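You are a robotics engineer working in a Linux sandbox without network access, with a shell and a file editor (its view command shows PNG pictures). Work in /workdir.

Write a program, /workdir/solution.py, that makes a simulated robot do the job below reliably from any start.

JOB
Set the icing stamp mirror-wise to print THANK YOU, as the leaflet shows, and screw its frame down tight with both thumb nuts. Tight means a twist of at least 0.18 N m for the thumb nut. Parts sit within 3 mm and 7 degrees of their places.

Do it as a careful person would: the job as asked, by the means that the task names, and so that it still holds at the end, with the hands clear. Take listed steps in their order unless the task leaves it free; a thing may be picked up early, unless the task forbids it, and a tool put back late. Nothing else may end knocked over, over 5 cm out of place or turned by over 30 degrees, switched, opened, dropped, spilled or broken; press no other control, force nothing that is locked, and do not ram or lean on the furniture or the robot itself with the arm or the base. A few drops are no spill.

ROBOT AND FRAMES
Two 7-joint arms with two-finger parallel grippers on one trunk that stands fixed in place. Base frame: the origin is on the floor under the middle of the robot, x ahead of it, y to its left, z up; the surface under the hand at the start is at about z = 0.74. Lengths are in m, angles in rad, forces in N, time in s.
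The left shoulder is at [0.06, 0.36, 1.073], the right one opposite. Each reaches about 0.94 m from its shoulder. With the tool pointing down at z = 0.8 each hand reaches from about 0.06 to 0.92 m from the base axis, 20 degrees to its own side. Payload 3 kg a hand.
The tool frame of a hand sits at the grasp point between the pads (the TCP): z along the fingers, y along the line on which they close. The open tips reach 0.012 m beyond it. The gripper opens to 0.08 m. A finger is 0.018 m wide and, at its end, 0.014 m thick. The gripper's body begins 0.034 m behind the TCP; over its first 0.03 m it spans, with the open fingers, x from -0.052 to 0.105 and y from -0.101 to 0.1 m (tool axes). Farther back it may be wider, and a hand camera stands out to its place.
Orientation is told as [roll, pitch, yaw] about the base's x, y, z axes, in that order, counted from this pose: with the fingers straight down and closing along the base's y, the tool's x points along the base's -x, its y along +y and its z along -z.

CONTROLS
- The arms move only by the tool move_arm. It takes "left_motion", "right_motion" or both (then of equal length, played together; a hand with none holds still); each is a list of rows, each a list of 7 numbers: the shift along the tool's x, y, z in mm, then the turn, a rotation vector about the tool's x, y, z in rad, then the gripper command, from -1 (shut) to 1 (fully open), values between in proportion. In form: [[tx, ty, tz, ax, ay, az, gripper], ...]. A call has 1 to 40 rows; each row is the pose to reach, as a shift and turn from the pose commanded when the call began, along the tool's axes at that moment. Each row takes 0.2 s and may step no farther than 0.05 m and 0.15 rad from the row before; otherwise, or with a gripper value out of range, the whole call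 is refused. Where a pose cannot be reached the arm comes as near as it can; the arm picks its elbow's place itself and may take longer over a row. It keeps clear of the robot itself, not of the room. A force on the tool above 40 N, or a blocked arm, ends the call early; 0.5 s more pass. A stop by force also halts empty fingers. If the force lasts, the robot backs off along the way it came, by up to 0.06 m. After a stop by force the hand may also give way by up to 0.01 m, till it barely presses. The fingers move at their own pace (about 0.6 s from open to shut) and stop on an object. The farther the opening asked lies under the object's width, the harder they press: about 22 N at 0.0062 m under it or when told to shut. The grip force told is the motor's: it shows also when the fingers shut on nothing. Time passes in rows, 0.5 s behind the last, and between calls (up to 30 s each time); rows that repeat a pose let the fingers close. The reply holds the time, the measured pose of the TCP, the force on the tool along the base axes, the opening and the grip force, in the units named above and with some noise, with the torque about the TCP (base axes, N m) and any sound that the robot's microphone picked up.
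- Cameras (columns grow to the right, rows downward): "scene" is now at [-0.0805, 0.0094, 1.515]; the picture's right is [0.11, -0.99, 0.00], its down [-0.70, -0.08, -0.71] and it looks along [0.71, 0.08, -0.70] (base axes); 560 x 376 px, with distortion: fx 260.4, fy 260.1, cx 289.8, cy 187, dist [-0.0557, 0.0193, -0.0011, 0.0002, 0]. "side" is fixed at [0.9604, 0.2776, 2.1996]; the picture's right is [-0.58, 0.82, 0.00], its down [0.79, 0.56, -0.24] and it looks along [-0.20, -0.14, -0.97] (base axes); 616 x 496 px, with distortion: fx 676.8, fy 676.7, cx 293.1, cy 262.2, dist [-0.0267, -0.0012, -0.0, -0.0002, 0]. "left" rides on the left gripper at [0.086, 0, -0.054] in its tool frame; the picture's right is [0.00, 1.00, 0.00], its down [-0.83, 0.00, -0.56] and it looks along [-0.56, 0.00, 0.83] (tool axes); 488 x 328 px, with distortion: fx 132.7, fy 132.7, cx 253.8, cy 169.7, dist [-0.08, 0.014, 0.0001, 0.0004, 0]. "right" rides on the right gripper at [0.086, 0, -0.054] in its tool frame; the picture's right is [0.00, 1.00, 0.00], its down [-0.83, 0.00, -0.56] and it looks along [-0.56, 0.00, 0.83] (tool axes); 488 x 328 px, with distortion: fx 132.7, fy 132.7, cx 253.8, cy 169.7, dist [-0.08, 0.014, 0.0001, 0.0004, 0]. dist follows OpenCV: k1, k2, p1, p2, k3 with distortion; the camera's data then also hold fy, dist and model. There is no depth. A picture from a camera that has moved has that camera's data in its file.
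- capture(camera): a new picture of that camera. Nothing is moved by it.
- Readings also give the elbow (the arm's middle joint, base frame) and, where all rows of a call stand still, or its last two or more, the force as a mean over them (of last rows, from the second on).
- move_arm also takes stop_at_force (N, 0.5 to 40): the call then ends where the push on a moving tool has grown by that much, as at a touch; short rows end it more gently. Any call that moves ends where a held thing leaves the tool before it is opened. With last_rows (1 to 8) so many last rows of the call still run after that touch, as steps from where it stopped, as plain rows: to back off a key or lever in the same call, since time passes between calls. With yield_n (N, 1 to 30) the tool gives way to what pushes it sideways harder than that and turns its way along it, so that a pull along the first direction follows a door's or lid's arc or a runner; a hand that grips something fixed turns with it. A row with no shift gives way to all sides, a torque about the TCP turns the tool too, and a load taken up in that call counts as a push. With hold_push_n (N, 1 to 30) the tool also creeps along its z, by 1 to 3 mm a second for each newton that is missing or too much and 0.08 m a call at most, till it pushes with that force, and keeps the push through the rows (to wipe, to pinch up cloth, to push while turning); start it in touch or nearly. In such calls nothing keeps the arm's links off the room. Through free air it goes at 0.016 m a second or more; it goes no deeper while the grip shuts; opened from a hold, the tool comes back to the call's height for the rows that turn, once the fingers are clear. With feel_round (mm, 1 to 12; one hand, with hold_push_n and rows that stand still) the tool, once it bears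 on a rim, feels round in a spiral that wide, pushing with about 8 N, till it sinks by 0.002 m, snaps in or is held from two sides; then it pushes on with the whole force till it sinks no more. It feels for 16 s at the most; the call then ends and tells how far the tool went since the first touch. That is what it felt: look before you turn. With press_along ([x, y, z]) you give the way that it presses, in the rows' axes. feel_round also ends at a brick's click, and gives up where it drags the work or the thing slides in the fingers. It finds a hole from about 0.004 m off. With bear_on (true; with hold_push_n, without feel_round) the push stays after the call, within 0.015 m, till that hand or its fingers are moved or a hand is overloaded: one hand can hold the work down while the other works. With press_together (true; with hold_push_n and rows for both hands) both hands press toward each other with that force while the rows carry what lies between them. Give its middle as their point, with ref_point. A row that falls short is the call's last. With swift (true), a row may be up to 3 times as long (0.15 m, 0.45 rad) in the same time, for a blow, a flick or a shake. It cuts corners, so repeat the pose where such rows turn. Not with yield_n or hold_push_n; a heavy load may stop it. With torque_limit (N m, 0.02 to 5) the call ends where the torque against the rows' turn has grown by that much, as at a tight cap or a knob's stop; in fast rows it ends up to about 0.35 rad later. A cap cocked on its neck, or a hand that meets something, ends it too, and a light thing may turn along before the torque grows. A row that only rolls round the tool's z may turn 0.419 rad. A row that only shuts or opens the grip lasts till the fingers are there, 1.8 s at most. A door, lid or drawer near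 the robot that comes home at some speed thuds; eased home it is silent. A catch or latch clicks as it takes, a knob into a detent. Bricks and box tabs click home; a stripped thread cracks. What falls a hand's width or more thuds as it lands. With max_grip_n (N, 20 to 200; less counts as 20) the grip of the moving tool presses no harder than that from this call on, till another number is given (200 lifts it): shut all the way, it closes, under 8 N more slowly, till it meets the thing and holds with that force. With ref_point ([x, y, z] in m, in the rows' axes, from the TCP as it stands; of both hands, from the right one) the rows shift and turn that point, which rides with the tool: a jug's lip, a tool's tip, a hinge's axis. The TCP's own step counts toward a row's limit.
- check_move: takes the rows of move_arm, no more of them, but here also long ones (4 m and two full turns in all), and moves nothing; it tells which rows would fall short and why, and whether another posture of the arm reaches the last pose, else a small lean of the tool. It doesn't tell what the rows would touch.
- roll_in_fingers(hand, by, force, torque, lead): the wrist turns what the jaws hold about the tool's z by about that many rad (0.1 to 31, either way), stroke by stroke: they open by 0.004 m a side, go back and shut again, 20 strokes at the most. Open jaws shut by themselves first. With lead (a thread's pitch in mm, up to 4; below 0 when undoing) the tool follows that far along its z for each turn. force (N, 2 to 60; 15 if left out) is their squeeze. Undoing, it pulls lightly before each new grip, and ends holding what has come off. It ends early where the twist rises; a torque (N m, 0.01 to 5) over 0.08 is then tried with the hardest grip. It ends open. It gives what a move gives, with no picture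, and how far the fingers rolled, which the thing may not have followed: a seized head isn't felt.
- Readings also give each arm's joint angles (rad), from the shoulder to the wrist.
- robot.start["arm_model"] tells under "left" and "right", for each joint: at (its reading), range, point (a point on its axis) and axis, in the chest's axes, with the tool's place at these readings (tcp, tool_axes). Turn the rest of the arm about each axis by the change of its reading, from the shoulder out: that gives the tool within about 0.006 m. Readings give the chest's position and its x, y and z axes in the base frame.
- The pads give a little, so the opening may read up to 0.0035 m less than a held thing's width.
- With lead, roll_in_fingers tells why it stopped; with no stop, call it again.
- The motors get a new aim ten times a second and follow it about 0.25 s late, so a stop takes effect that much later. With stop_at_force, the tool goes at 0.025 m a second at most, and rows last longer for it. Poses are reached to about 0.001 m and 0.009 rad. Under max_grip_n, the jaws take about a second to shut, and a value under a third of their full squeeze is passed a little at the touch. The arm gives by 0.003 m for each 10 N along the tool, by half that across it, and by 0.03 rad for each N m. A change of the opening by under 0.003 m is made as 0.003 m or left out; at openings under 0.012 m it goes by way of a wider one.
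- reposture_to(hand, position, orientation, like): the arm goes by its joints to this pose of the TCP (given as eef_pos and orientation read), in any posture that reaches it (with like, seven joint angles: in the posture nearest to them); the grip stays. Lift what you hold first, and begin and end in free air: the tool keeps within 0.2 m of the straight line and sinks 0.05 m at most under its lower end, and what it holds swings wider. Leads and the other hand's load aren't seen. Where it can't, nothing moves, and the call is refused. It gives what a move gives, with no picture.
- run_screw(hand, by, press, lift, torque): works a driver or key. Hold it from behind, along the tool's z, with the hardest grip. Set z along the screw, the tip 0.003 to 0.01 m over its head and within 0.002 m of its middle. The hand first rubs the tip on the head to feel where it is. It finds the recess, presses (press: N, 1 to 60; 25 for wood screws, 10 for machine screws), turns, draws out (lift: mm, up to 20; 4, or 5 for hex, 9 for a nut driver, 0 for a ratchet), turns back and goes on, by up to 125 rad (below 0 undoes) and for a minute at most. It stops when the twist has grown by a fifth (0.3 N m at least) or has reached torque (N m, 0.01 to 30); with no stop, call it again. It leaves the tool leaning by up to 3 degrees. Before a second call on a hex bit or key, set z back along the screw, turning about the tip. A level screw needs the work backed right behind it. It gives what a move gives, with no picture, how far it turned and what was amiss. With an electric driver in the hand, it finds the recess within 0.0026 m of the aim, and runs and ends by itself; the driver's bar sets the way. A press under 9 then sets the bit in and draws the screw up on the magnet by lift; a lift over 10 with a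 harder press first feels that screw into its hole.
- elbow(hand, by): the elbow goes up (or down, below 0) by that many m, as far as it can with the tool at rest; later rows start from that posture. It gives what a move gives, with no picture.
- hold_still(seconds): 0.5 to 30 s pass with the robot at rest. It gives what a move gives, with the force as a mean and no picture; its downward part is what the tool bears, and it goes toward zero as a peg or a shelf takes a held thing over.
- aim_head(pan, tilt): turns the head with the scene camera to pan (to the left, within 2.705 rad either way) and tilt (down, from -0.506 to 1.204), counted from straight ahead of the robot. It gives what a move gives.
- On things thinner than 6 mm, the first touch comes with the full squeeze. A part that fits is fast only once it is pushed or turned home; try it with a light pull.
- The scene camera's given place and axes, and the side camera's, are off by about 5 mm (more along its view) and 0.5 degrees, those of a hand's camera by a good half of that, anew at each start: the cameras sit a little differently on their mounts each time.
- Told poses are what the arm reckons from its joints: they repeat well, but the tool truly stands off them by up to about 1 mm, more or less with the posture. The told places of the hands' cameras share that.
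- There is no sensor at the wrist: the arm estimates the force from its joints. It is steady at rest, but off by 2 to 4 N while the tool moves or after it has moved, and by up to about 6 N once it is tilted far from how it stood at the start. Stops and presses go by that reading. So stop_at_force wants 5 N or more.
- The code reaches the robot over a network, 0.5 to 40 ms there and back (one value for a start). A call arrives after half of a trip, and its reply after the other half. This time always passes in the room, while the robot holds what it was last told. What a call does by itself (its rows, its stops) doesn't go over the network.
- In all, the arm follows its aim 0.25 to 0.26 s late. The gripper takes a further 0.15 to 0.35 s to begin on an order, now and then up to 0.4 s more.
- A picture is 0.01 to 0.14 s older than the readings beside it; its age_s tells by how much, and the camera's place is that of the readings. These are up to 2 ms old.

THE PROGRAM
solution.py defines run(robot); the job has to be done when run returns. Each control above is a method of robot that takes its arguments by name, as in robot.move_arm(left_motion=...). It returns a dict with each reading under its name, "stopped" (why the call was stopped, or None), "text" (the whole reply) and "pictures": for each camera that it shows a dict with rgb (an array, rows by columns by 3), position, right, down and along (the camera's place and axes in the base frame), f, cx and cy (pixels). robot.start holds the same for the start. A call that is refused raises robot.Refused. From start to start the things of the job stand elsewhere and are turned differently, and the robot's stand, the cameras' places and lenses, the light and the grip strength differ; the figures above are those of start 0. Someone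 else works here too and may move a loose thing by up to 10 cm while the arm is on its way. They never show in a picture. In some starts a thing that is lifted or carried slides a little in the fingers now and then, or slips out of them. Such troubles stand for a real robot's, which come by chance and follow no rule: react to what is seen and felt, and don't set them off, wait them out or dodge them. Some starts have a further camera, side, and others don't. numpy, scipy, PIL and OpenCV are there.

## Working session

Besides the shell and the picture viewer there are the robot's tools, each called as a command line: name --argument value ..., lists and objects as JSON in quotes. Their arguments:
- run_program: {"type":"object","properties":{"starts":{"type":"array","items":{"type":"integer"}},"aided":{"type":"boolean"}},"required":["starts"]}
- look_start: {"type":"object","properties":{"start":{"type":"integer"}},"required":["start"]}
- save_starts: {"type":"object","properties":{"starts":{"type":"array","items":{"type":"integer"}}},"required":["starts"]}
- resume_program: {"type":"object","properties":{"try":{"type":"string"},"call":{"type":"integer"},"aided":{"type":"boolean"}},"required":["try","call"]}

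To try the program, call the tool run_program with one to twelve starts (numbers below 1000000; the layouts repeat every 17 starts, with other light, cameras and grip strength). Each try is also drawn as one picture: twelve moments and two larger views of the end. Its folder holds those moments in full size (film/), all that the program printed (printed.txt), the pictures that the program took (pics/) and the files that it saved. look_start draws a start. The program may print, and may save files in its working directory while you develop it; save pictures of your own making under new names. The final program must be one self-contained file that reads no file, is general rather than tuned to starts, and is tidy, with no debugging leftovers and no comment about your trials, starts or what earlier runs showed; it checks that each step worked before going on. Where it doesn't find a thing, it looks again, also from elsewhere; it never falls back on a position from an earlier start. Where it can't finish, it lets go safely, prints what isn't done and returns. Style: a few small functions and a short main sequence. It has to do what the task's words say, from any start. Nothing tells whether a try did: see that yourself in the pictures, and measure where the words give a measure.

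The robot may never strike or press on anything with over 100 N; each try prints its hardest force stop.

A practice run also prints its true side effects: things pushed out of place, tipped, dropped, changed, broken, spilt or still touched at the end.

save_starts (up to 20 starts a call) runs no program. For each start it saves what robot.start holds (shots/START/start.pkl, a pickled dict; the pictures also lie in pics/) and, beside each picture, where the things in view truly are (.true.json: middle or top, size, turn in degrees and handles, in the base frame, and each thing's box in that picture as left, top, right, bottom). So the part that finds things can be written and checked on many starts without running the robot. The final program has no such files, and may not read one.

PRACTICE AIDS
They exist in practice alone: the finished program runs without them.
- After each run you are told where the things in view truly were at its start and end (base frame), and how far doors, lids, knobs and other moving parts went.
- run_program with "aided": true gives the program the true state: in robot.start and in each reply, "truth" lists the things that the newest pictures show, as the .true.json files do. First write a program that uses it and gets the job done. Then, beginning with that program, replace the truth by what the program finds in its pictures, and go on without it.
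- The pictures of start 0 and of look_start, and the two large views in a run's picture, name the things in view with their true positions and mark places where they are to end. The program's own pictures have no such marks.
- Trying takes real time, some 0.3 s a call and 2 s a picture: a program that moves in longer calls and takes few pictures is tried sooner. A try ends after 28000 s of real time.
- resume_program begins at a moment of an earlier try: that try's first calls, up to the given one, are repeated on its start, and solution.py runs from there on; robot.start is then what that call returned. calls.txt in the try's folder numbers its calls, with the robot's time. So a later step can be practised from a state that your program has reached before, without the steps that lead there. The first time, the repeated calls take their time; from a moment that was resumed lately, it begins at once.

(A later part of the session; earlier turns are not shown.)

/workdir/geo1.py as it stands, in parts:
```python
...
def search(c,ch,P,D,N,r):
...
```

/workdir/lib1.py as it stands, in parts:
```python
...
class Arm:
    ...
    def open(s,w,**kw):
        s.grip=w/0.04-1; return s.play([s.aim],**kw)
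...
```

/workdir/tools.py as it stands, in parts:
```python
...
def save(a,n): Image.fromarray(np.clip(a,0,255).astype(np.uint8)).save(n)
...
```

View /workdir/chk101.png

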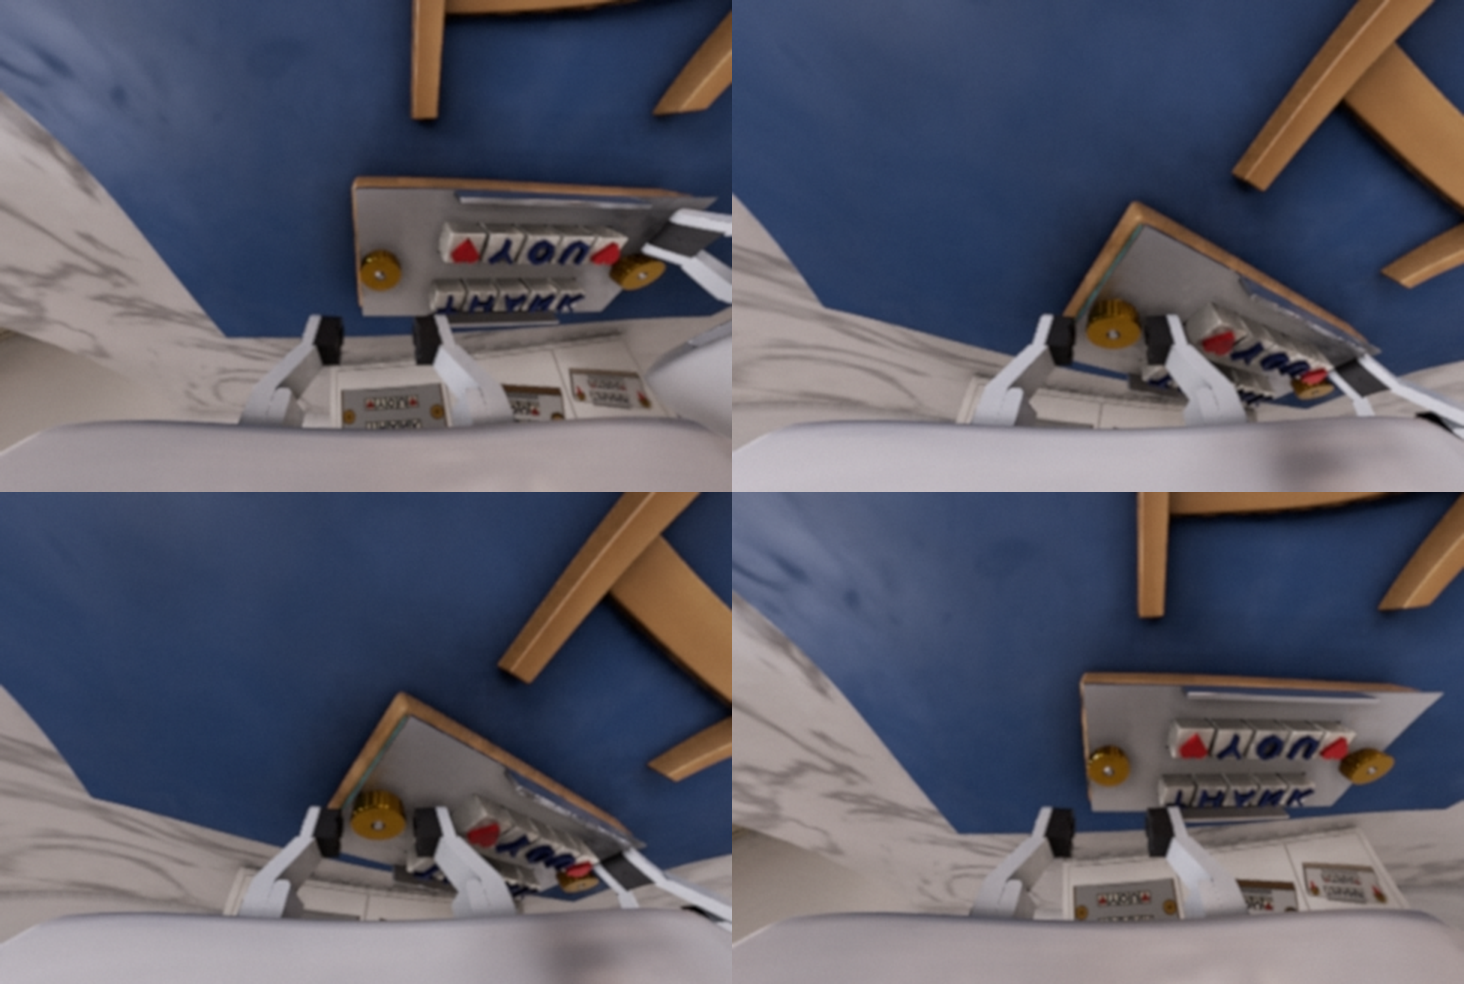

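run_program --starts '[106,107,108,109,110,111]' --aided false

```text
start 106: the program ran to its end; ended at 1742 s after 997 calls; force stops 0; side effects: none; picture: runs/043_start106/film.png
truly, at the start (base frame, m): stamp block middle [0.763, -0.003, 0.771], turned -89.0 degrees; letter t tile middle [0.643, 0.292, 0.764], turned -136.0 degrees; letter h tile middle [0.641, -0.246, 0.764], turned -46.0 degrees; letter a tile middle [0.874, -0.323, 0.75], turned 130.0 degrees; letter n tile middle [0.744, 0.212, 0.764], turned -136.0 degrees; letter k tile middle [0.837, 0.177, 0.764], turned 46.0 degrees; heart tile middle [0.672, -0.317, 0.758], turned -31.0 degrees; letter y tile middle [0.788, -0.214, 0.764], turned 5.0 degrees; letter o tile middle [0.554, 0.307, 0.757], turned -179.0 degrees; letter u tile middle [0.695, -0.244, 0.764], turned 71.0 degrees; heart tile middle [0.886, -0.053, 0.756], turned -66.0 degrees; stamp frame middle [0.608, -0.005, 0.771], turned -89.0 degrees; thumb nut middle [0.838, 0.264, 0.757], turned -64.0 degrees; thumb nut middle [0.605, -0.303, 0.757], turned -11.0 degrees; frame rest middle [0.608, -0.005, 0.758], turned -89.0 degrees; blue prep board middle [0.703, -0.004, 0.746], turned -89.0 degrees
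truly, at the end (base frame, m): stamp block middle [0.76, -0.011, 0.771], turned -99.0 degrees; letter t tile middle [0.775, -0.059, 0.784], turned -99.0 degrees; letter h tile middle [0.778, -0.037, 0.784], turned 81.0 degrees; letter a tile middle [0.782, -0.014, 0.784], turned -99.0 degrees; letter n tile middle [0.785, 0.009, 0.784], turned 81.0 degrees; letter k tile middle [0.789, 0.031, 0.784], turned -99.0 degrees; heart tile middle [0.731, -0.053, 0.784], turned -99.0 degrees; letter y tile middle [0.735, -0.03, 0.784], turned -99.0 degrees; letter o tile middle [0.738, -0.007, 0.784], turned 81.0 degrees; letter u tile middle [0.742, 0.015, 0.784], turned -99.0 degrees; heart tile middle [0.745, 0.038, 0.784], turned -99.0 degrees; stamp frame middle [0.761, -0.01, 0.784], turned -99.0 degrees; thumb nut middle [0.774, 0.082, 0.785], turned -109.0 degrees; thumb nut middle [0.746, -0.104, 0.785], turned -52.0 degrees; door lever middle [0.389, 0.622, 1.021], turned to -0.0 degrees (shut 0.0, open 40.0)
truly, parts that move: door lever turns from 0 (shut) to 40 (open) degrees: -0 at the start, -0 to -0 on the way, -0 at the end
Done: the stamp is set and screwed down.

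start 107: the program ran to its end; ended at 1804 s after 1009 calls; force stops 0; side effects: none; picture: runs/043_start107/film.png
truly, at the start (base frame, m): stamp block middle [0.763, 0.015, 0.771], turned -88.0 degrees; letter t tile middle [0.668, 0.148, 0.764], turned -2.0 degrees; letter h tile middle [0.889, -0.161, 0.757], turned -76.0 degrees; letter a tile middle [0.675, -0.194, 0.764], turned 156.0 degrees; letter n tile middle [0.69, 0.304, 0.764], turned 103.0 degrees; letter k tile middle [0.605, 0.337, 0.75], turned 120.0 degrees; heart tile middle [0.832, -0.202, 0.764], turned -175.0 degrees; letter y tile middle [0.607, -0.209, 0.764], turned -144.0 degrees; letter o tile middle [0.623, 0.147, 0.764], turned 170.0 degrees; letter u tile middle [0.764, -0.223, 0.764], turned 19.0 degrees; heart tile middle [0.842, 0.171, 0.764], turned -25.0 degrees; stamp frame middle [0.608, 0.01, 0.771], turned -88.0 degrees; thumb nut middle [0.602, 0.227, 0.757], turned 17.0 degrees; thumb nut middle [0.528, -0.124, 0.745], turned -111.0 degrees; frame rest middle [0.608, 0.01, 0.758], turned -88.0 degrees; blue prep board middle [0.703, 0.013, 0.746], turned -88.0 degrees
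truly, at the end (base frame, m): stamp block middle [0.756, 0.015, 0.771], turned -94.0 degrees; letter t tile middle [0.775, -0.033, 0.784], turned -94.0 degrees; letter h tile middle [0.777, -0.01, 0.784], turned -94.0 degrees; letter a tile middle [0.778, 0.013, 0.784], turned -94.0 degrees; letter n tile middle [0.78, 0.036, 0.784], turned -94.0 degrees; letter k tile middle [0.781, 0.059, 0.784], turned -94.0 degrees; heart tile middle [0.731, -0.03, 0.784], turned -94.0 degrees; letter y tile middle [0.733, -0.007, 0.784], turned -94.0 degrees; letter o tile middle [0.734, 0.016, 0.784], turned 86.0 degrees; letter u tile middle [0.736, 0.039, 0.784], turned -94.0 degrees; heart tile middle [0.737, 0.062, 0.784], turned -94.0 degrees; stamp frame middle [0.756, 0.015, 0.784], turned -94.0 degrees; thumb nut middle [0.762, 0.109, 0.785], turned -26.0 degrees; thumb nut middle [0.75, -0.079, 0.785], turned -150.0 degrees; door lever middle [0.389, 0.672, 1.021], turned to -0.0 degrees (shut 0.0, open 40.0)
truly, parts that move: door lever turns from 0 (shut) to 40 (open) degrees: -0 at the start, -0 to -0 on the way, -0 at the end
Done: the stamp is set and screwed down.

start 108: the program ran to its end; ended at 1843 s after 980 calls; force stops 0; side effects: none; picture: runs/043_start108/film.png
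truly, at the start (base frame, m): stamp block middle [0.762, -0.018, 0.771], turned -88.0 degrees; letter t tile middle [0.533, 0.257, 0.764], turned 29.0 degrees; letter h tile middle [0.684, -0.297, 0.764], turned -17.0 degrees; letter a tile middle [0.867, -0.296, 0.764], turned -58.0 degrees; letter n tile middle [0.818, 0.273, 0.764], turned -164.0 degrees; letter k tile middle [0.675, 0.132, 0.764], turned -4.0 degrees; heart tile middle [0.776, -0.214, 0.764], turned 87.0 degrees; letter y tile middle [0.716, 0.127, 0.764], turned -85.0 degrees; letter o tile middle [0.881, 0.284, 0.751], turned -64.0 degrees; letter u tile middle [0.715, -0.22, 0.764], turned 145.0 degrees; heart tile middle [0.64, 0.264, 0.764], turned -26.0 degrees; stamp frame middle [0.607, -0.023, 0.771], turned -88.0 degrees; thumb nut middle [0.694, 0.263, 0.757], turned 135.0 degrees; thumb nut middle [0.806, -0.174, 0.757], turned -173.0 degrees; frame rest middle [0.607, -0.023, 0.758], turned -88.0 degrees; blue prep board middle [0.702, -0.02, 0.746], turned -88.0 degrees
truly, at the end (base frame, m): stamp block middle [0.753, -0.022, 0.771], turned -92.0 degrees; letter t tile middle [0.774, -0.069, 0.784], turned -92.0 degrees; letter h tile middle [0.775, -0.046, 0.784], turned 88.0 degrees; letter a tile middle [0.776, -0.023, 0.784], turned -92.0 degrees; letter n tile middle [0.776, 0.0, 0.784], turned 88.0 degrees; letter k tile middle [0.777, 0.023, 0.784], turned -92.0 degrees; heart tile middle [0.733, 0.025, 0.784], turned -92.0 degrees; letter y tile middle [0.731, -0.044, 0.784], turned -92.0 degrees; letter o tile middle [0.732, -0.021, 0.784], turned -92.0 degrees; letter u tile middle [0.732, 0.002, 0.784], turned -92.0 degrees; heart tile middle [0.73, -0.067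, 0.784], turned -92.0 degrees; stamp frame middle [0.754, -0.023, 0.784], turned -91.0 degrees; thumb nut middle [0.756, 0.072, 0.785], turned 98.0 degrees; thumb nut middle [0.751, -0.116, 0.785], turned 137.0 degrees; door lever middle [0.389, 0.622, 1.021], turned to -0.0 degrees (shut 0.0, open 40.0)
truly, parts that move: door lever turns from 0 (shut) to 40 (open) degrees: -0 at the start, -0 to -0 on the way, -0 at the end
Done: the stamp is set and screwed down.

start 109: the program ran to its end; ended at 1772 s after 945 calls; force stops 0; side effects: none; picture: runs/043_start109/film.png
truly, at the start (base frame, m): stamp block middle [0.758, 0.103, 0.771], turned -90.0 degrees; letter t tile middle [0.893, 0.255, 0.751], turned -121.0 degrees; letter h tile middle [0.603, -0.073, 0.764], turned -69.0 degrees; letter a tile middle [0.811, -0.082, 0.764], turned 24.0 degrees; letter n tile middle [0.709, 0.376, 0.764], turned -177.0 degrees; letter k tile middle [0.723, 0.302, 0.764], turned 39.0 degrees; heart tile middle [0.604, -0.238, 0.752], turned -81.0 degrees; letter y tile middle [0.793, -0.179, 0.764], turned -20.0 degrees; letter o tile middle [0.799, 0.273, 0.764], turned -104.0 degrees; letter u tile middle [0.728, -0.154, 0.764], turned 113.0 degrees; heart tile middle [0.756, 0.399, 0.764], turned 147.0 degrees; stamp frame middle [0.603, 0.103, 0.771], turned -90.0 degrees; thumb nut middle [0.554, 0.295, 0.757], turned 8.0 degrees; thumb nut middle [0.715, -0.049, 0.757], turned -87.0 degrees; frame rest middle [0.603, 0.103, 0.758], turned -90.0 degrees; blue prep board middle [0.698, 0.103, 0.746], turned -90.0 degrees
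truly, at the end (base frame, m): stamp block middle [0.769, 0.102, 0.771], turned -94.0 degrees; letter t tile middle [0.788, 0.054, 0.784], turned -94.0 degrees; letter h tile middle [0.79, 0.077, 0.784], turned 86.0 degrees; letter a tile middle [0.792, 0.1, 0.784], turned -94.0 degrees; letter n tile middle [0.793, 0.123, 0.784], turned -94.0 degrees; letter k tile middle [0.795, 0.146, 0.784], turned -94.0 degrees; heart tile middle [0.745, 0.057, 0.784], turned -94.0 degrees; letter y tile middle [0.746, 0.08, 0.784], turned -94.0 degrees; letter o tile middle [0.748, 0.103, 0.784], turned 86.0 degrees; letter u tile middle [0.749, 0.126, 0.784], turned -94.0 degrees; heart tile middle [0.751, 0.149, 0.784], turned -94.0 degrees; stamp frame middle [0.769, 0.101, 0.784], turned -94.0 degrees; thumb nut middle [0.776, 0.195, 0.785], turned -37.0 degrees; thumb nut middle [0.763, 0.008, 0.785], turned -150.0 degrees; door lever middle [0.389, 0.722, 1.021], turned to -0.0 degrees (shut 0.0, open 40.0)
truly, parts that move: door lever turns from 0 (shut) to 40 (open) degrees: -0 at the start, -0 to -0 on the way, -0 at the end
Done: the stamp is set and screwed down.

start 110: the program ran to its end; ended at 1684 s after 947 calls; force stops 0; side effects: none; picture: runs/043_start110/film.png
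truly, at the start (base frame, m): stamp block middle [0.763, 0.055, 0.771], turned -91.0 degrees; letter t tile middle [0.614, 0.262, 0.764], turned 113.0 degrees; letter h tile middle [0.799, -0.092, 0.764], turned -75.0 degrees; letter a tile middle [0.848, -0.074, 0.764], turned 116.0 degrees; letter n tile middle [0.606, 0.346, 0.764], turned -47.0 degrees; letter k tile middle [0.897, 0.225, 0.75], turned 157.0 degrees; heart tile middle [0.676, -0.097, 0.764], turned 82.0 degrees; letter y tile middle [0.526, 0.05, 0.752], turned 179.0 degrees; letter o tile middle [0.597, 0.199, 0.764], turned 81.0 degrees; letter u tile middle [0.747, -0.293, 0.752], turned -82.0 degrees; heart tile middle [0.701, 0.211, 0.764], turned -108.0 degrees; stamp frame middle [0.608, 0.058, 0.771], turned -91.0 degrees; thumb nut middle [0.797, 0.32, 0.757], turned -97.0 degrees; thumb nut middle [0.862, 0.021, 0.757], turned 63.0 degrees; frame rest middle [0.608, 0.058, 0.758], turned -91.0 degrees; blue prep board middle [0.703, 0.056, 0.746], turned -91.0 degrees
truly, at the end (base frame, m): stamp block middle [0.757, 0.052, 0.771], turned -94.0 degrees; letter t tile middle [0.776, 0.005, 0.784], turned -94.0 degrees; letter h tile middle [0.778, 0.027, 0.784], turned 86.0 degrees; letter a tile middle [0.78, 0.05, 0.784], turned -94.0 degrees; letter n tile middle [0.781, 0.073, 0.784], turned -94.0 degrees; letter k tile middle [0.782, 0.096, 0.784], turned -94.0 degrees; heart tile middle [0.732, 0.008, 0.784], turned -94.0 degrees; letter y tile middle [0.734, 0.031, 0.784], turned -94.0 degrees; letter o tile middle [0.736, 0.053, 0.784], turned 86.0 degrees; letter u tile middle [0.737, 0.076, 0.784], turned -94.0 degrees; heart tile middle [0.739, 0.099, 0.784], turned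 -94.0 degrees; stamp frame middle [0.758, 0.052, 0.784], turned -94.0 degrees; thumb nut middle [0.751, -0.042, 0.785], turned 177.0 degrees; thumb nut middle [0.764, 0.146, 0.785], turned 80.0 degrees; door lever middle [0.389, 0.672, 1.021], turned to -0.0 degrees (shut 0.0, open 40.0)
truly, parts that move: door lever turns from 0 (shut) to 40 (open) degrees: -0 at the start, -0 to -0 on the way, -0 at the end
Done: the stamp is set and screwed down.

start 111: the program ran to its end; ended at 1867 s after 993 calls; force stops 0; side effects: none; picture: runs/043_start111/film.png
truly, at the start (base frame, m): stamp block middle [0.75, 0.095, 0.771], turned -90.0 degrees; letter t tile middle [0.839, 0.175, 0.764], turned -172.0 degrees; letter h tile middle [0.831, 0.071, 0.764], turned -138.0 degrees; letter a tile middle [0.796, -0.146, 0.764], turned -114.0 degrees; letter n tile middle [0.883, 0.345, 0.751], turned -111.0 degrees; letter k tile middle [0.707, 0.325, 0.764], turned -154.0 degrees; heart tile middle [0.758, -0.057, 0.764], turned 49.0 degrees; letter y tile middle [0.894, -0.129, 0.752], turned 174.0 degrees; letter o tile middle [0.574, 0.305, 0.764], turned -179.0 degrees; letter u tile middle [0.769, -0.227, 0.752], turned 170.0 degrees; heart tile middle [0.672, 0.255, 0.764], turned 64.0 degrees; stamp frame middle [0.595, 0.096, 0.771], turned -90.0 degrees; thumb nut middle [0.75, 0.25, 0.757], turned 3.0 degrees; thumb nut middle [0.832, -0.01, 0.757], turned 170.0 degrees; frame rest middle [0.595, 0.096, 0.758], turned -90.0 degrees; blue prep board middle [0.69, 0.096, 0.746], turned -90.0 degrees
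truly, at the end (base frame, m): stamp block middle [0.755, 0.097, 0.771], turned -94.0 degrees; letter t tile middle [0.774, 0.05, 0.784], turned -94.0 degrees; letter h tile middle [0.776, 0.073, 0.784], turned -94.0 degrees; letter a tile middle [0.778, 0.096, 0.784], turned -94.0 degrees; letter n tile middle [0.779, 0.119, 0.784], turned -94.0 degrees; letter k tile middle [0.781, 0.142, 0.784], turned -94.0 degrees; heart tile middle [0.73, 0.053, 0.784], turned -94.0 degrees; letter y tile middle [0.732, 0.076, 0.784], turned -94.0 degrees; letter o tile middle [0.733, 0.099, 0.784], turned -94.0 degrees; letter u tile middle [0.735, 0.122, 0.784], turned -94.0 degrees; heart tile middle [0.737, 0.145, 0.784], turned -94.0 degrees; stamp frame middle [0.756, 0.098, 0.784], turned -94.0 degrees; thumb nut middle [0.762, 0.191, 0.785], turned -87.0 degrees; thumb nut middle [0.749, 0.004, 0.785], turned -175.0 degrees; door lever middle [0.389, 0.722, 1.021], turned to -0.0 degrees (shut 0.0, open 40.0)
truly, parts that move: door lever turns from 0 (shut) to 40 (open) degrees: -0 at the start, -0 to -0 on the way, -0 at the end
Done: the stamp is set and screwed down.
```

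```bash
cd /workdir; head -30 runs/043_start106/calls.txt; python - <<'E'
from PIL import Image, ImageDraw
import glob,re
o=Image.new('RGB',(732*2,492*3))
for i,s in enumerate(range(106,112)):
    fs=sorted(glob.glob(f'runs/043_start{s}/pics/*.png'),key=lambda f:int(re.search(r'/(\d+)_[a-z]+\.png',f).group(1)))
    im=Image.open(fs[-1]).resize((732,492),Image.LANCZOS)
    ImageDraw.Draw(im).text((5,5),f'{s} {fs[-1].split("/")[-1]}',fill=(255,255,0))
    o.paste(im,((i%2)*732,(i//2)*492))
o.save('chk043.png')
E
```

```text
1 2.5 s move_arm
2 3.9 s move_arm
3 3.9 s capture
4 5.6 s move_arm
5 7.0 s move_arm
6 9.9 s move_arm
7 9.9 s capture
8 11.8 s move_arm
9 14.5 s move_arm
10 14.5 s capture
11 17.6 s move_arm
12 18.7 s move_arm
13 18.7 s capture
14 21.6 s move_arm
15 22.7 s elbow
16 23.9 s move_arm
17 23.9 s capture
18 26.8 s move_arm
19 27.8 s elbow
20 29.0 s move_arm
21 29.0 s capture
22 30.1 s elbow
23 33.1 s move_arm
24 36.1 s move_arm
25 38.0 s move_arm
26 39.9 s move_arm
27 42.6 s move_arm
28 42.6 s capture
29 45.6 s move_arm
30 46.7 s move_arm
```

View /workdir/chk043.png

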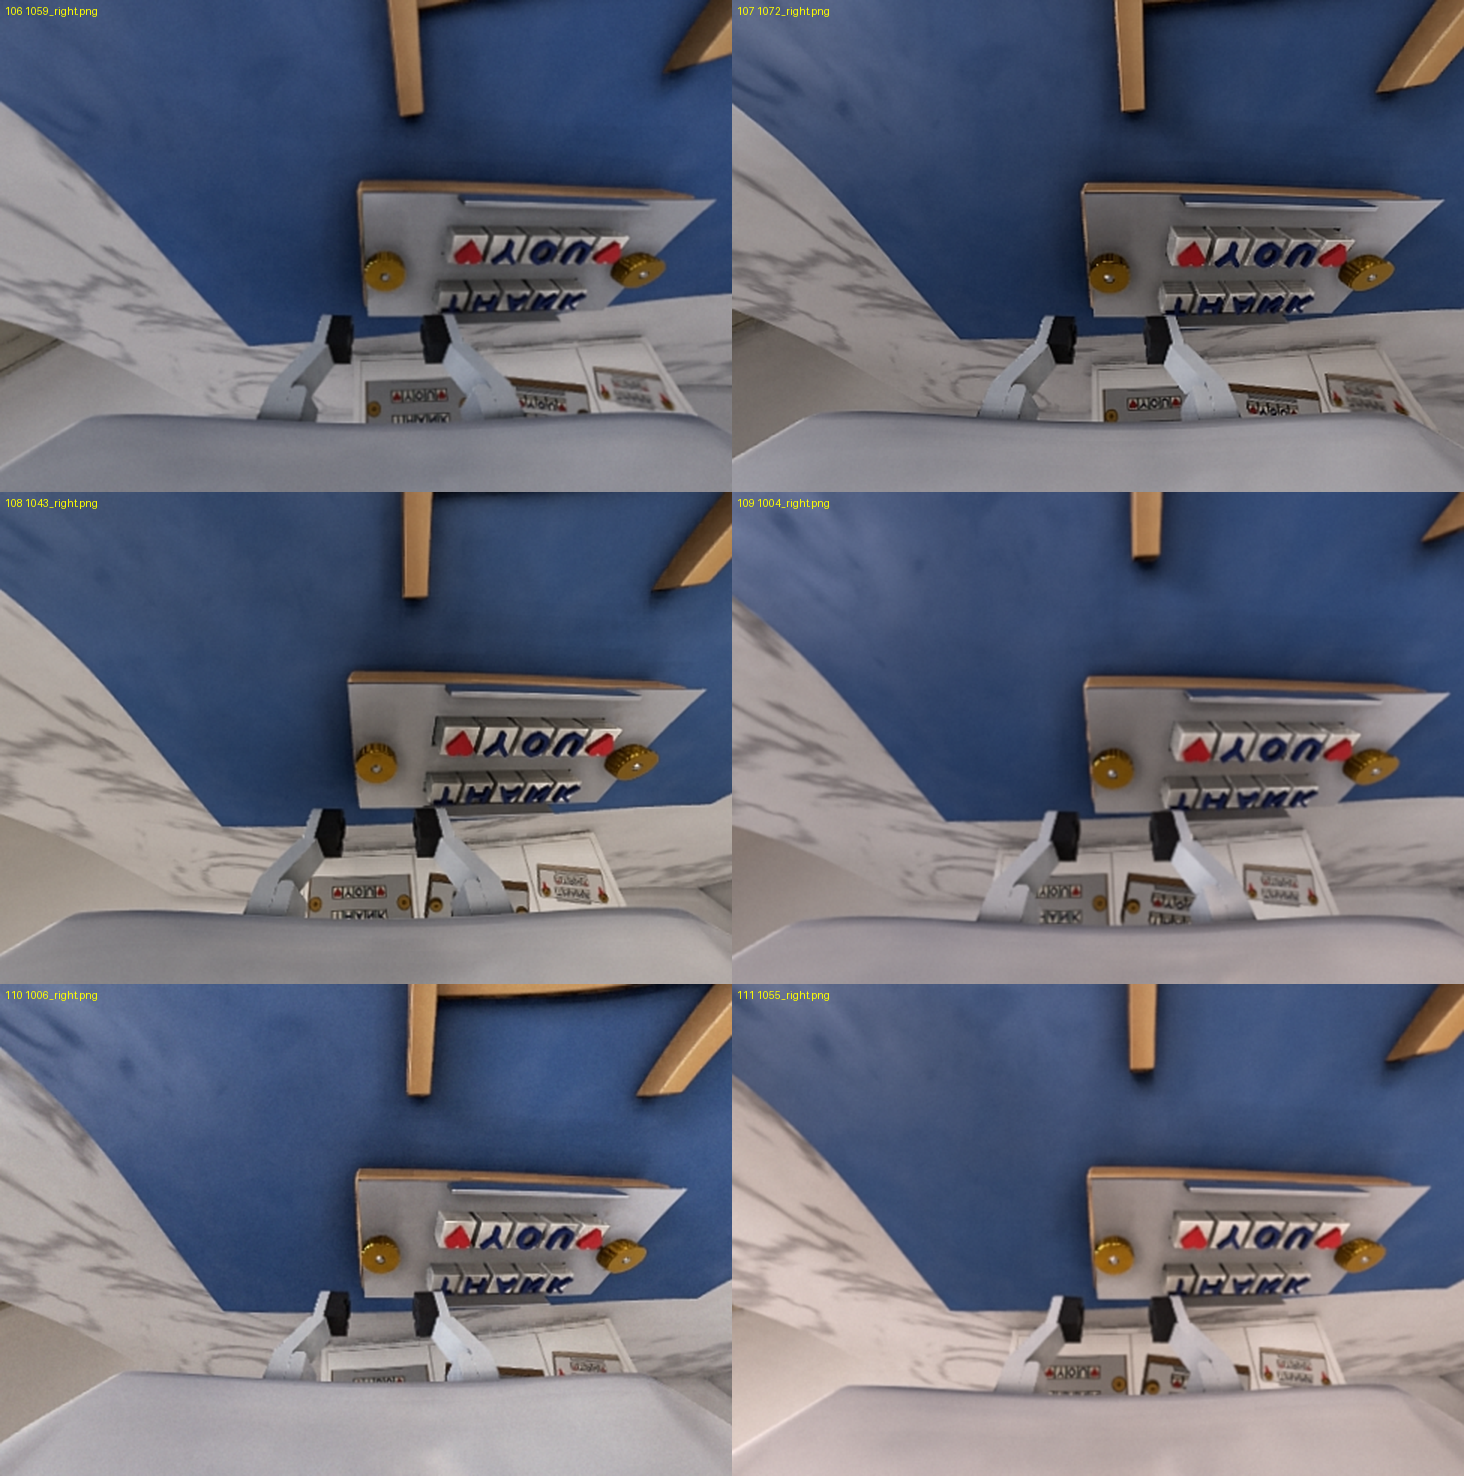

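```bash
cd /workdir; ls; ls v | head -60; grep -n -i "symm\|half a turn\|TWOFOLD\|either way" solution.py
```

```text
build.sh
cal0.npy
chk043.png
chk101.png
data.py
dev.py
ex1.py
ex2.py
final_v1.py
fitlog.py
geo1.py
geo2.py
glyphs.pkl
lib0.py
lib1.py
lint.py
mkres.py
mounts.pkl
nutlog.py
o1.txt
o2.txt
off.py
p.out
pics
runs
rv.py
shots
show.py
sliplog.py
solution.py
src
src_bak1
src_bak2
src_bak3
src_bak4
src_bak5
src_bak6
src_bak7
start0
t1.py
t10.py
t11.py
t12.py
t13.py
t14.py
t15.py
t16.py
t17.py
t18.py
t19.py
t2.out
t2.py
t20.py
t21.py
t22.py
t23.py
t24.py
t25.py
t26.py
t27.py
t28.py
t3.py
t4.py
t5.py
t6.py
t7.out
t7.py
t8.py
t9.py
t_mounts.py
tools.py
v
x1.py
x10.py
x11.py
x2.py
x3.py
x4.py
x5.py
x6.py
x7.py
x8.py
x9.py
x_res.py
z_dev.py
a.png
b.png
frame_views.pkl
nm.png
state_tiles15.pkl
table.png
```

```bash
cd /workdir; sed -n 1,140p solution.py
```

```text
"""Sets the icing stamp mirror-wise to THANK YOU and screws its frame down."""
import itertools
from collections import namedtuple
from contextlib import suppress
from functools import cached_property, lru_cache, reduce

import cv2
import numpy as np
from scipy import ndimage
from scipy.spatial.transform import Rotation

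MM = 0.001
UP = np.array([0.0, 0.0, 1.0])
DOWN = np.diag([-1.0, 1.0, -1.0])
CORNERS = np.array(list(itertools.product((-1, 1), repeat=3)))


# ---------------------------------------------------------------- geometry

def rot(vector):
    return Rotation.from_rotvec(vector).as_matrix()


def rotvec(matrix):
    return Rotation.from_matrix(matrix).as_rotvec()


def spin(angle):
    return rot(np.multiply.outer(angle, UP))


def dot(a, b):
    return np.einsum("...k,...k", a, b)


def unit(v):
    return v / np.sqrt(dot(v, v) + 1e-24)[..., None]


def wrap(angle):
    return (angle + np.pi) % (2 * np.pi) - np.pi


def swing(a, b):
    """The smallest turn, as a rotation vector, that takes direction a to b."""
    axis = np.cross(a, b)
    return unit(axis + 1e-11) * np.arctan2(np.linalg.norm(axis), np.dot(a, b))


def pose(position=(0, 0, 0), rotation=np.eye(3)):
    T = np.zeros(np.broadcast_shapes(np.shape(position)[:-1], np.shape(rotation)[:-2]) + (4, 4))
    T[..., :3, :3], T[..., :3, 3], T[..., 3, 3] = rotation, position, 1
    return T


def step(six):
    return pose(six[:3], rot(six[3:]))


def inverse(T):
    return np.linalg.inv(T)


def carry(T, points):
    return np.asarray(points) @ np.swapaxes(T[..., :3, :3], -1, -2) + (T[..., None, :3, 3] if T.ndim > 2 else T[:3, 3])


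def moved(T, shift):
    return pose(shift) @ T


def heading(T):
    return np.arctan2(T[1, 0], T[0, 0])


def tilt(T):
    return np.arccos(np.clip(T[2, 2], -1, 1))


def apart(A, B):
    return np.linalg.norm(A[:3, 3] - B[:3, 3])


Box = namedtuple("Box", "pose half")


def box(x, y, z):
    """A box from its spans along the three axes, in mm."""
    spans = np.array([x, y, z]) * MM
    return Box(pose(spans.mean(1)), np.ptp(spans, axis=1) / 2)


def placed(T, boxes):
    return [Box(T @ b.pose, b.half) for b in boxes]


def corners_of(boxes):
    return np.concatenate([carry(T, CORNERS * half) for T, half in boxes])


def crossing(solid, start, ray, margin):
    """At which multiples of their length rays enter and leave a box."""
    T, half = solid
    start, ray = (start - T[:3, 3]) @ T[:3, :3], ray @ T[:3, :3] + 1e-12
    middle, reach = -start / ray, (half + margin) / abs(ray)
    return reduce(np.maximum, (middle - reach).T).T, reduce(np.minimum, (middle + reach).T).T


def hidden(eye, points, boxes):
    """Which points lie behind one of the boxes, seen from the eye."""
    result = np.zeros(np.broadcast_shapes(eye.shape, points.shape)[:-1], bool)
    for solid in boxes:
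        enter, leave = crossing(solid, eye, points - eye, -0.2 * MM)
        result |= (enter < leave) & (enter < 1) & (leave > 0)
    return result


# ---------------------------------------------------------------- the things' shapes (mm)

TABLE, BOARD_TOP = 0.740, 0.752
WALL = 0.575  # From the middle of the board to the wall on its left, at the least.

# Mixes of red, green and blue in which a part stands out brighter than what is round it.
LIGHT, DARK, PALE = (0, 1, 0), (0, -1, 0), (1, 0, 0)
TEAL, BLUE, YELLOW, STEEL, WOOD = (-0.7, 1, -0.3), (-1, 0, 1), (0.5, 0.5, -1), (1, 0.5, -1), (1, 0, -1)

# Points on a part's edges, each with the normals of the two faces that meet there, and what may hide them.
Edges = namedtuple("Edges", "colour points along first second length blinds")
Shape = namedtuple("Shape", "parts boxes")


def oblong(half_x, half_y, x=0, y=0):
    return np.array([[-1, -1], [1, -1], [1, 1], [-1, 1]]) * [half_x, half_y] + [x, y]


def ring(radius, corners=24):
    angles = np.arange(corners) * 2 * np.pi / corners
    return radius * np.c_[np.cos(angles), np.sin(angles)]
```

```bash
cd /workdir; sed -n 140,300p solution.py
```

```text
def prism(colour, outlines, low, high, spacing, blinds=(), axes=(0, 1, 2)):
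    """The edges of a prism. Its outlines run anticlockwise, those of its holes clockwise."""
    rows = []

    def add(a, b, first, second):
        length = np.linalg.norm(b - a)
        count = max(1, round(length / spacing))
        for k in range(count):
            rows.append([*(a + (b - a) * (k + 0.5) / count), *(b - a) / length, *first, *second, length / count])

    for outline in outlines:
        corners = np.c_[outline, np.zeros(len(outline))]
        walls = unit(np.cross(np.roll(corners, -1, 0) - corners, UP))
        for a, b, wall, last in zip(corners, np.roll(corners, -1, 0), walls, np.roll(walls, 1, 0)):
            add(a + high * UP, b + high * UP, UP, wall)
            add(a + low * UP, b + low * UP, -UP, wall)
            if np.cross(last, wall)[2] > 0 and high - low > spacing:
                add(a + low * UP, a + high * UP, last, wall)
    rows = np.array(rows)
    points, along, first, second = (rows[:, 3 * k + np.array(axes)] for k in range(4))
    return Edges(colour, points * MM, along, first, second, rows[:, 12] * MM, blinds)


PITCH, ROW, STUD = 23, 22, 94
POCKETS = [oblong(10.5, 13.5, PITCH * i, ROW * j)[::-1] for i in range(-2, 3) for j in (-1, 1)]
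WINDOWS = [oblong(56.7, 10.5, 0, ROW * j)[::-1] for j in (-1, 1)]

# The board, the block and the frame have their origin in the middle of their top face.
BOARD = Shape([prism(BLUE, [oblong(300, 165)], -12, 0, 12)], [box((-300, 300), (-165, 165), (-12, 0))])
BLOCK_BOXES = [box((-111, 111), (-52, 52), (-24, -4)), box((-108, 108), (-49, -35.5), (-4, 0)),
               box((-108, 108), (35.5, 49), (-4, 0)), *(box((x - 3, x + 3), (-3, 3), (-4, 15)) for x in (-STUD, STUD))]
BLOCK = Shape([prism(TEAL, [oblong(108, 49)], -4, 0, 4, BLOCK_BOXES), prism(TEAL, POCKETS, -10, 0, 4, BLOCK_BOXES)],
              BLOCK_BOXES)
LIPS = [box((-55, 55), (y - 1.5, y + 1.5), (-2.5, 12.5)) for y in (-50.5, 50.5)]
FRAME = Shape([prism(PALE, [oblong(108, 52), *WINDOWS], -2.5, 0, 4, LIPS)], LIPS)
RIM = Shape([prism(PALE, [oblong(108, 52)], -2.5, 0, 4, LIPS)], LIPS)
PLATE = box((-108, 108), (-52, 52), (-2.5, 0))
BLOCK_TOP, FRAME_TOP = 0.7766, 0.767
FRAME_SEAT = pose(2.9 * MM * UP)

# A nut has its origin in its middle and z along its thread.
THREAD_PITCH = 1.0
NUT_BOXES = [Box(pose(rotation=spin(a)), np.array([12.4, 5.1, 5.5]) * MM) for a in np.arange(4) * np.pi / 4]
NUT = Shape([prism(YELLOW, [ring(13.4)], -5.5, 5.5, 12), prism(PALE, [ring(2.9, 12)[::-1]], -5.5, 5.5, 12)], NUT_BOXES)

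# A tile has its origin in the middle of its body, z toward the glyph and y toward the glyph's top.
STROKES = {
    "T": [[(-6, 6.7), (6, 6.7)], [(0, 6.7), (0, -6.7)]],
    "H": [[(-5.5, -6.7), (-5.5, 6.7)], [(5.5, -6.7), (5.5, 6.7)], [(-5.5, 0), (5.5, 0)]],
    "A": [[(-6.2, -6.7), (0, 6.9), (6.2, -6.7)], [(-4, -2.4), (4, -2.4)], [(0, -2), (0, 5)]],
    "N": [[(-5.5, 6.7), (-5.5, -6.7), (5.5, 6.7), (5.5, -6.7)]],
    "K": [[(5.2, -6.7), (5.2, 6.7)], [(-5.5, 6.9), (5, -1.5)], [(-5.8, -6.8), (2, 0.6)]],
    "Y": [[(-5.8, 6.8), (0, 0), (5.8, 6.8)], [(0, 0), (0, -6.8)]],
    "O": [[(5.5 * np.sin(a), 6.9 * np.cos(a)) for a in np.linspace(0, 2 * np.pi, 13)]],
    "U": [[(-5.3, 6.7), (-5.3, -1), (-4, -4.7), (0, -6.4), (4, -4.7), (5.3, -1), (5.3, 6.7)]],
    "heart": [[(0, -5.7), (6.2, 2.5), (5.6, 5.2), (3.3, 6), (0, 4), (-3.3, 6), (-5.6, 5.2), (-6.2, 2.5), (0, -5.7)]],
}
TILE_SECTION = np.array([[-13, -10], [13, -10], [13, -6], [10, -6], [10, 10], [-10, 10], [-10, -6], [-13, -6]])
TILE_BOXES = [box((-10, 10), (-10, 10), (-10, 10)), box((-10, 10), (-13, 13), (-10, -6)),
              box((-7, 7), (-8, 8), (10, 13.5))]
TILE = Shape([prism(LIGHT, [TILE_SECTION], -10, 10, 2.5, TILE_BOXES, axes=(2, 0, 1))], TILE_BOXES)


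def glyph_picture(name):
    """A glyph as it stands on its tile, at 16 pixels a mm, with x down the rows."""
    canvas = np.zeros((288, 288), np.uint8)
    lines = [np.int32(np.round(np.array(line)[:, ::-1] * 16 + 143.5)) for line in STROKES[name]]
    cv2.polylines(canvas, lines, False, 255, 45)
    return cv2.fillPoly(canvas, lines, 255) if name == "heart" else canvas


def glyph_outlines(name):
    contours, _ = cv2.findContours(glyph_picture(name), cv2.RETR_CCOMP, cv2.CHAIN_APPROX_NONE)
    return [(cv2.approxPolyDP(contour, 4, True)[:, 0, ::-1] - 143.5) / 16 for contour in contours]


def lettered(outlines):
    return Shape([*TILE.parts, prism(DARK, outlines, 10, 13.5, 2, TILE_BOXES[:2])], TILE_BOXES)


SHAPES = {name: lettered(glyph_outlines(name)) for name in STROKES}
SHAPES.update(tile=lettered([oblong(6.5, 7.5)]), cube=TILE, nut=NUT)

# The ways in which a tile rests on a flat top: upright, on a flush side, on a flange and on its glyph.
RESTS = [rot(np.radians(v)) for v in ((0, 0, 0), (0, 90, 0), (101, 0, 0), (180, 0, 0))]

# The glyphs and their seats on the block as the leaflet shows them, from the robot's left: the far row first.
TYPE = [(glyph, pose([PITCH * (k - 2) * MM, ROW * row * MM, 5.4 * MM]))
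        for row, glyphs in ((1, "K N A H T"), (-1, "heart U O Y heart")) for k, glyph in enumerate(glyphs.split())]

# What shows of the block under the frame: its wooden base and the glyphs.
LETTERING = [outline + seat[:2, 3] / MM for glyph, seat in TYPE for outline in glyph_outlines(glyph)]
STAMP = Shape([prism(WOOD, [oblong(111, 52)], -24, -4, 2, placed(FRAME_SEAT, [PLATE, *LIPS])),
               prism(DARK, LETTERING, 15.4, 18.9, 4)], BLOCK_BOXES)


# ---------------------------------------------------------------- seeing

def gradient(image):
    return (cv2.Sobel(image, -1, 1, 0) + 1j * cv2.Sobel(image, -1, 0, 1)) / 8


class View:
    """A picture from a hand's camera. The mount holds that camera's measured error."""

    def __init__(self, picture, position, mount, blinds):
        self.rgb = np.asarray(picture["rgb"], np.float32)
        self.told = pose(position, np.array([picture[k] for k in ("right", "down", "along")]).T)
        self.focus = picture["f"], picture.get("fy", picture["f"])
        self.centre = complex(picture["cx"], picture["cy"])
        self.lens = picture.get("dist", np.zeros(5))
        self.mount, self.blinds = mount, blinds

    @property
    def pose(self):
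        return self.told @ step(self.mount)

    @cached_property
    def white(self):
        """The logarithm of the colour of the hand's white palm, which fills the foot of the picture."""
        rows, columns = self.rgb.shape[:2]
        return np.log(np.median(self.rgb[-rows // 10:, columns // 4:-columns // 4], axis=(0, 1)) + 12)

    def project(self, points):
        """Where points appear, as column + 1j * row."""
        T = self.pose
        local = (points - T[:3, 3]) @ T[:3, :3]
        depth = np.maximum(local[..., 2], 1e-3)
        x, y = local[..., 0] / depth, local[..., 1] / depth
        k1, k2, p1, p2, k3 = self.lens
        r2 = x * x + y * y
        bend = 1 + r2 * (k1 + r2 * (k2 + r2 * k3))
        u = x * bend + 2 * p1 * x * y + p2 * (r2 + 2 * x * x)
        v = y * bend + 2 * p2 * x * y + p1 * (r2 + 2 * y * y)
        return self.focus[0] * u + 1j * self.focus[1] * v + self.centre

    def holds(self, pixels, margin=4):
        rows, columns = self.rgb.shape[:2]
        return (pixels.real > margin) & (pixels.real < columns - margin) & (pixels.imag > margin) & (pixels.imag < 0.78 * rows)

    @lru_cache(maxsize=48)
    def channel(self, colour, blur):
        return cv2.GaussianBlur(self.rgb @ np.float32(colour), (0, 0), blur)

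    @lru_cache(maxsize=32)
    def slope(self, colour, blur):
        """Which way a colour grows at each pixel, as a complex number that is about 1 long at an edge."""
        slope = gradient(self.channel(colour, blur))
        return slope / np.hypot(abs(slope), np.float32(2.5 / blur))

    def plan(self, points):
        """The logarithm of the colours seen at a grid of points, and where they are in sight."""
        pixels = self.project(points)
        colours = cv2.remap(self.rgb, np.float32(pixels.real), np.float32(pixels.imag), cv2.INTER_LINEAR)
        return np.log(colours + 12), self.holds(pixels) & ~hidden(self.pose[:3, 3], points, self.blinds)


def outline(view, edges, T):
    """How a part's edges should look at the pose(s) T: their pixels, their normals toward the
    brighter side, their length in pixels (0 where out of sight) and how sure that side is."""
```

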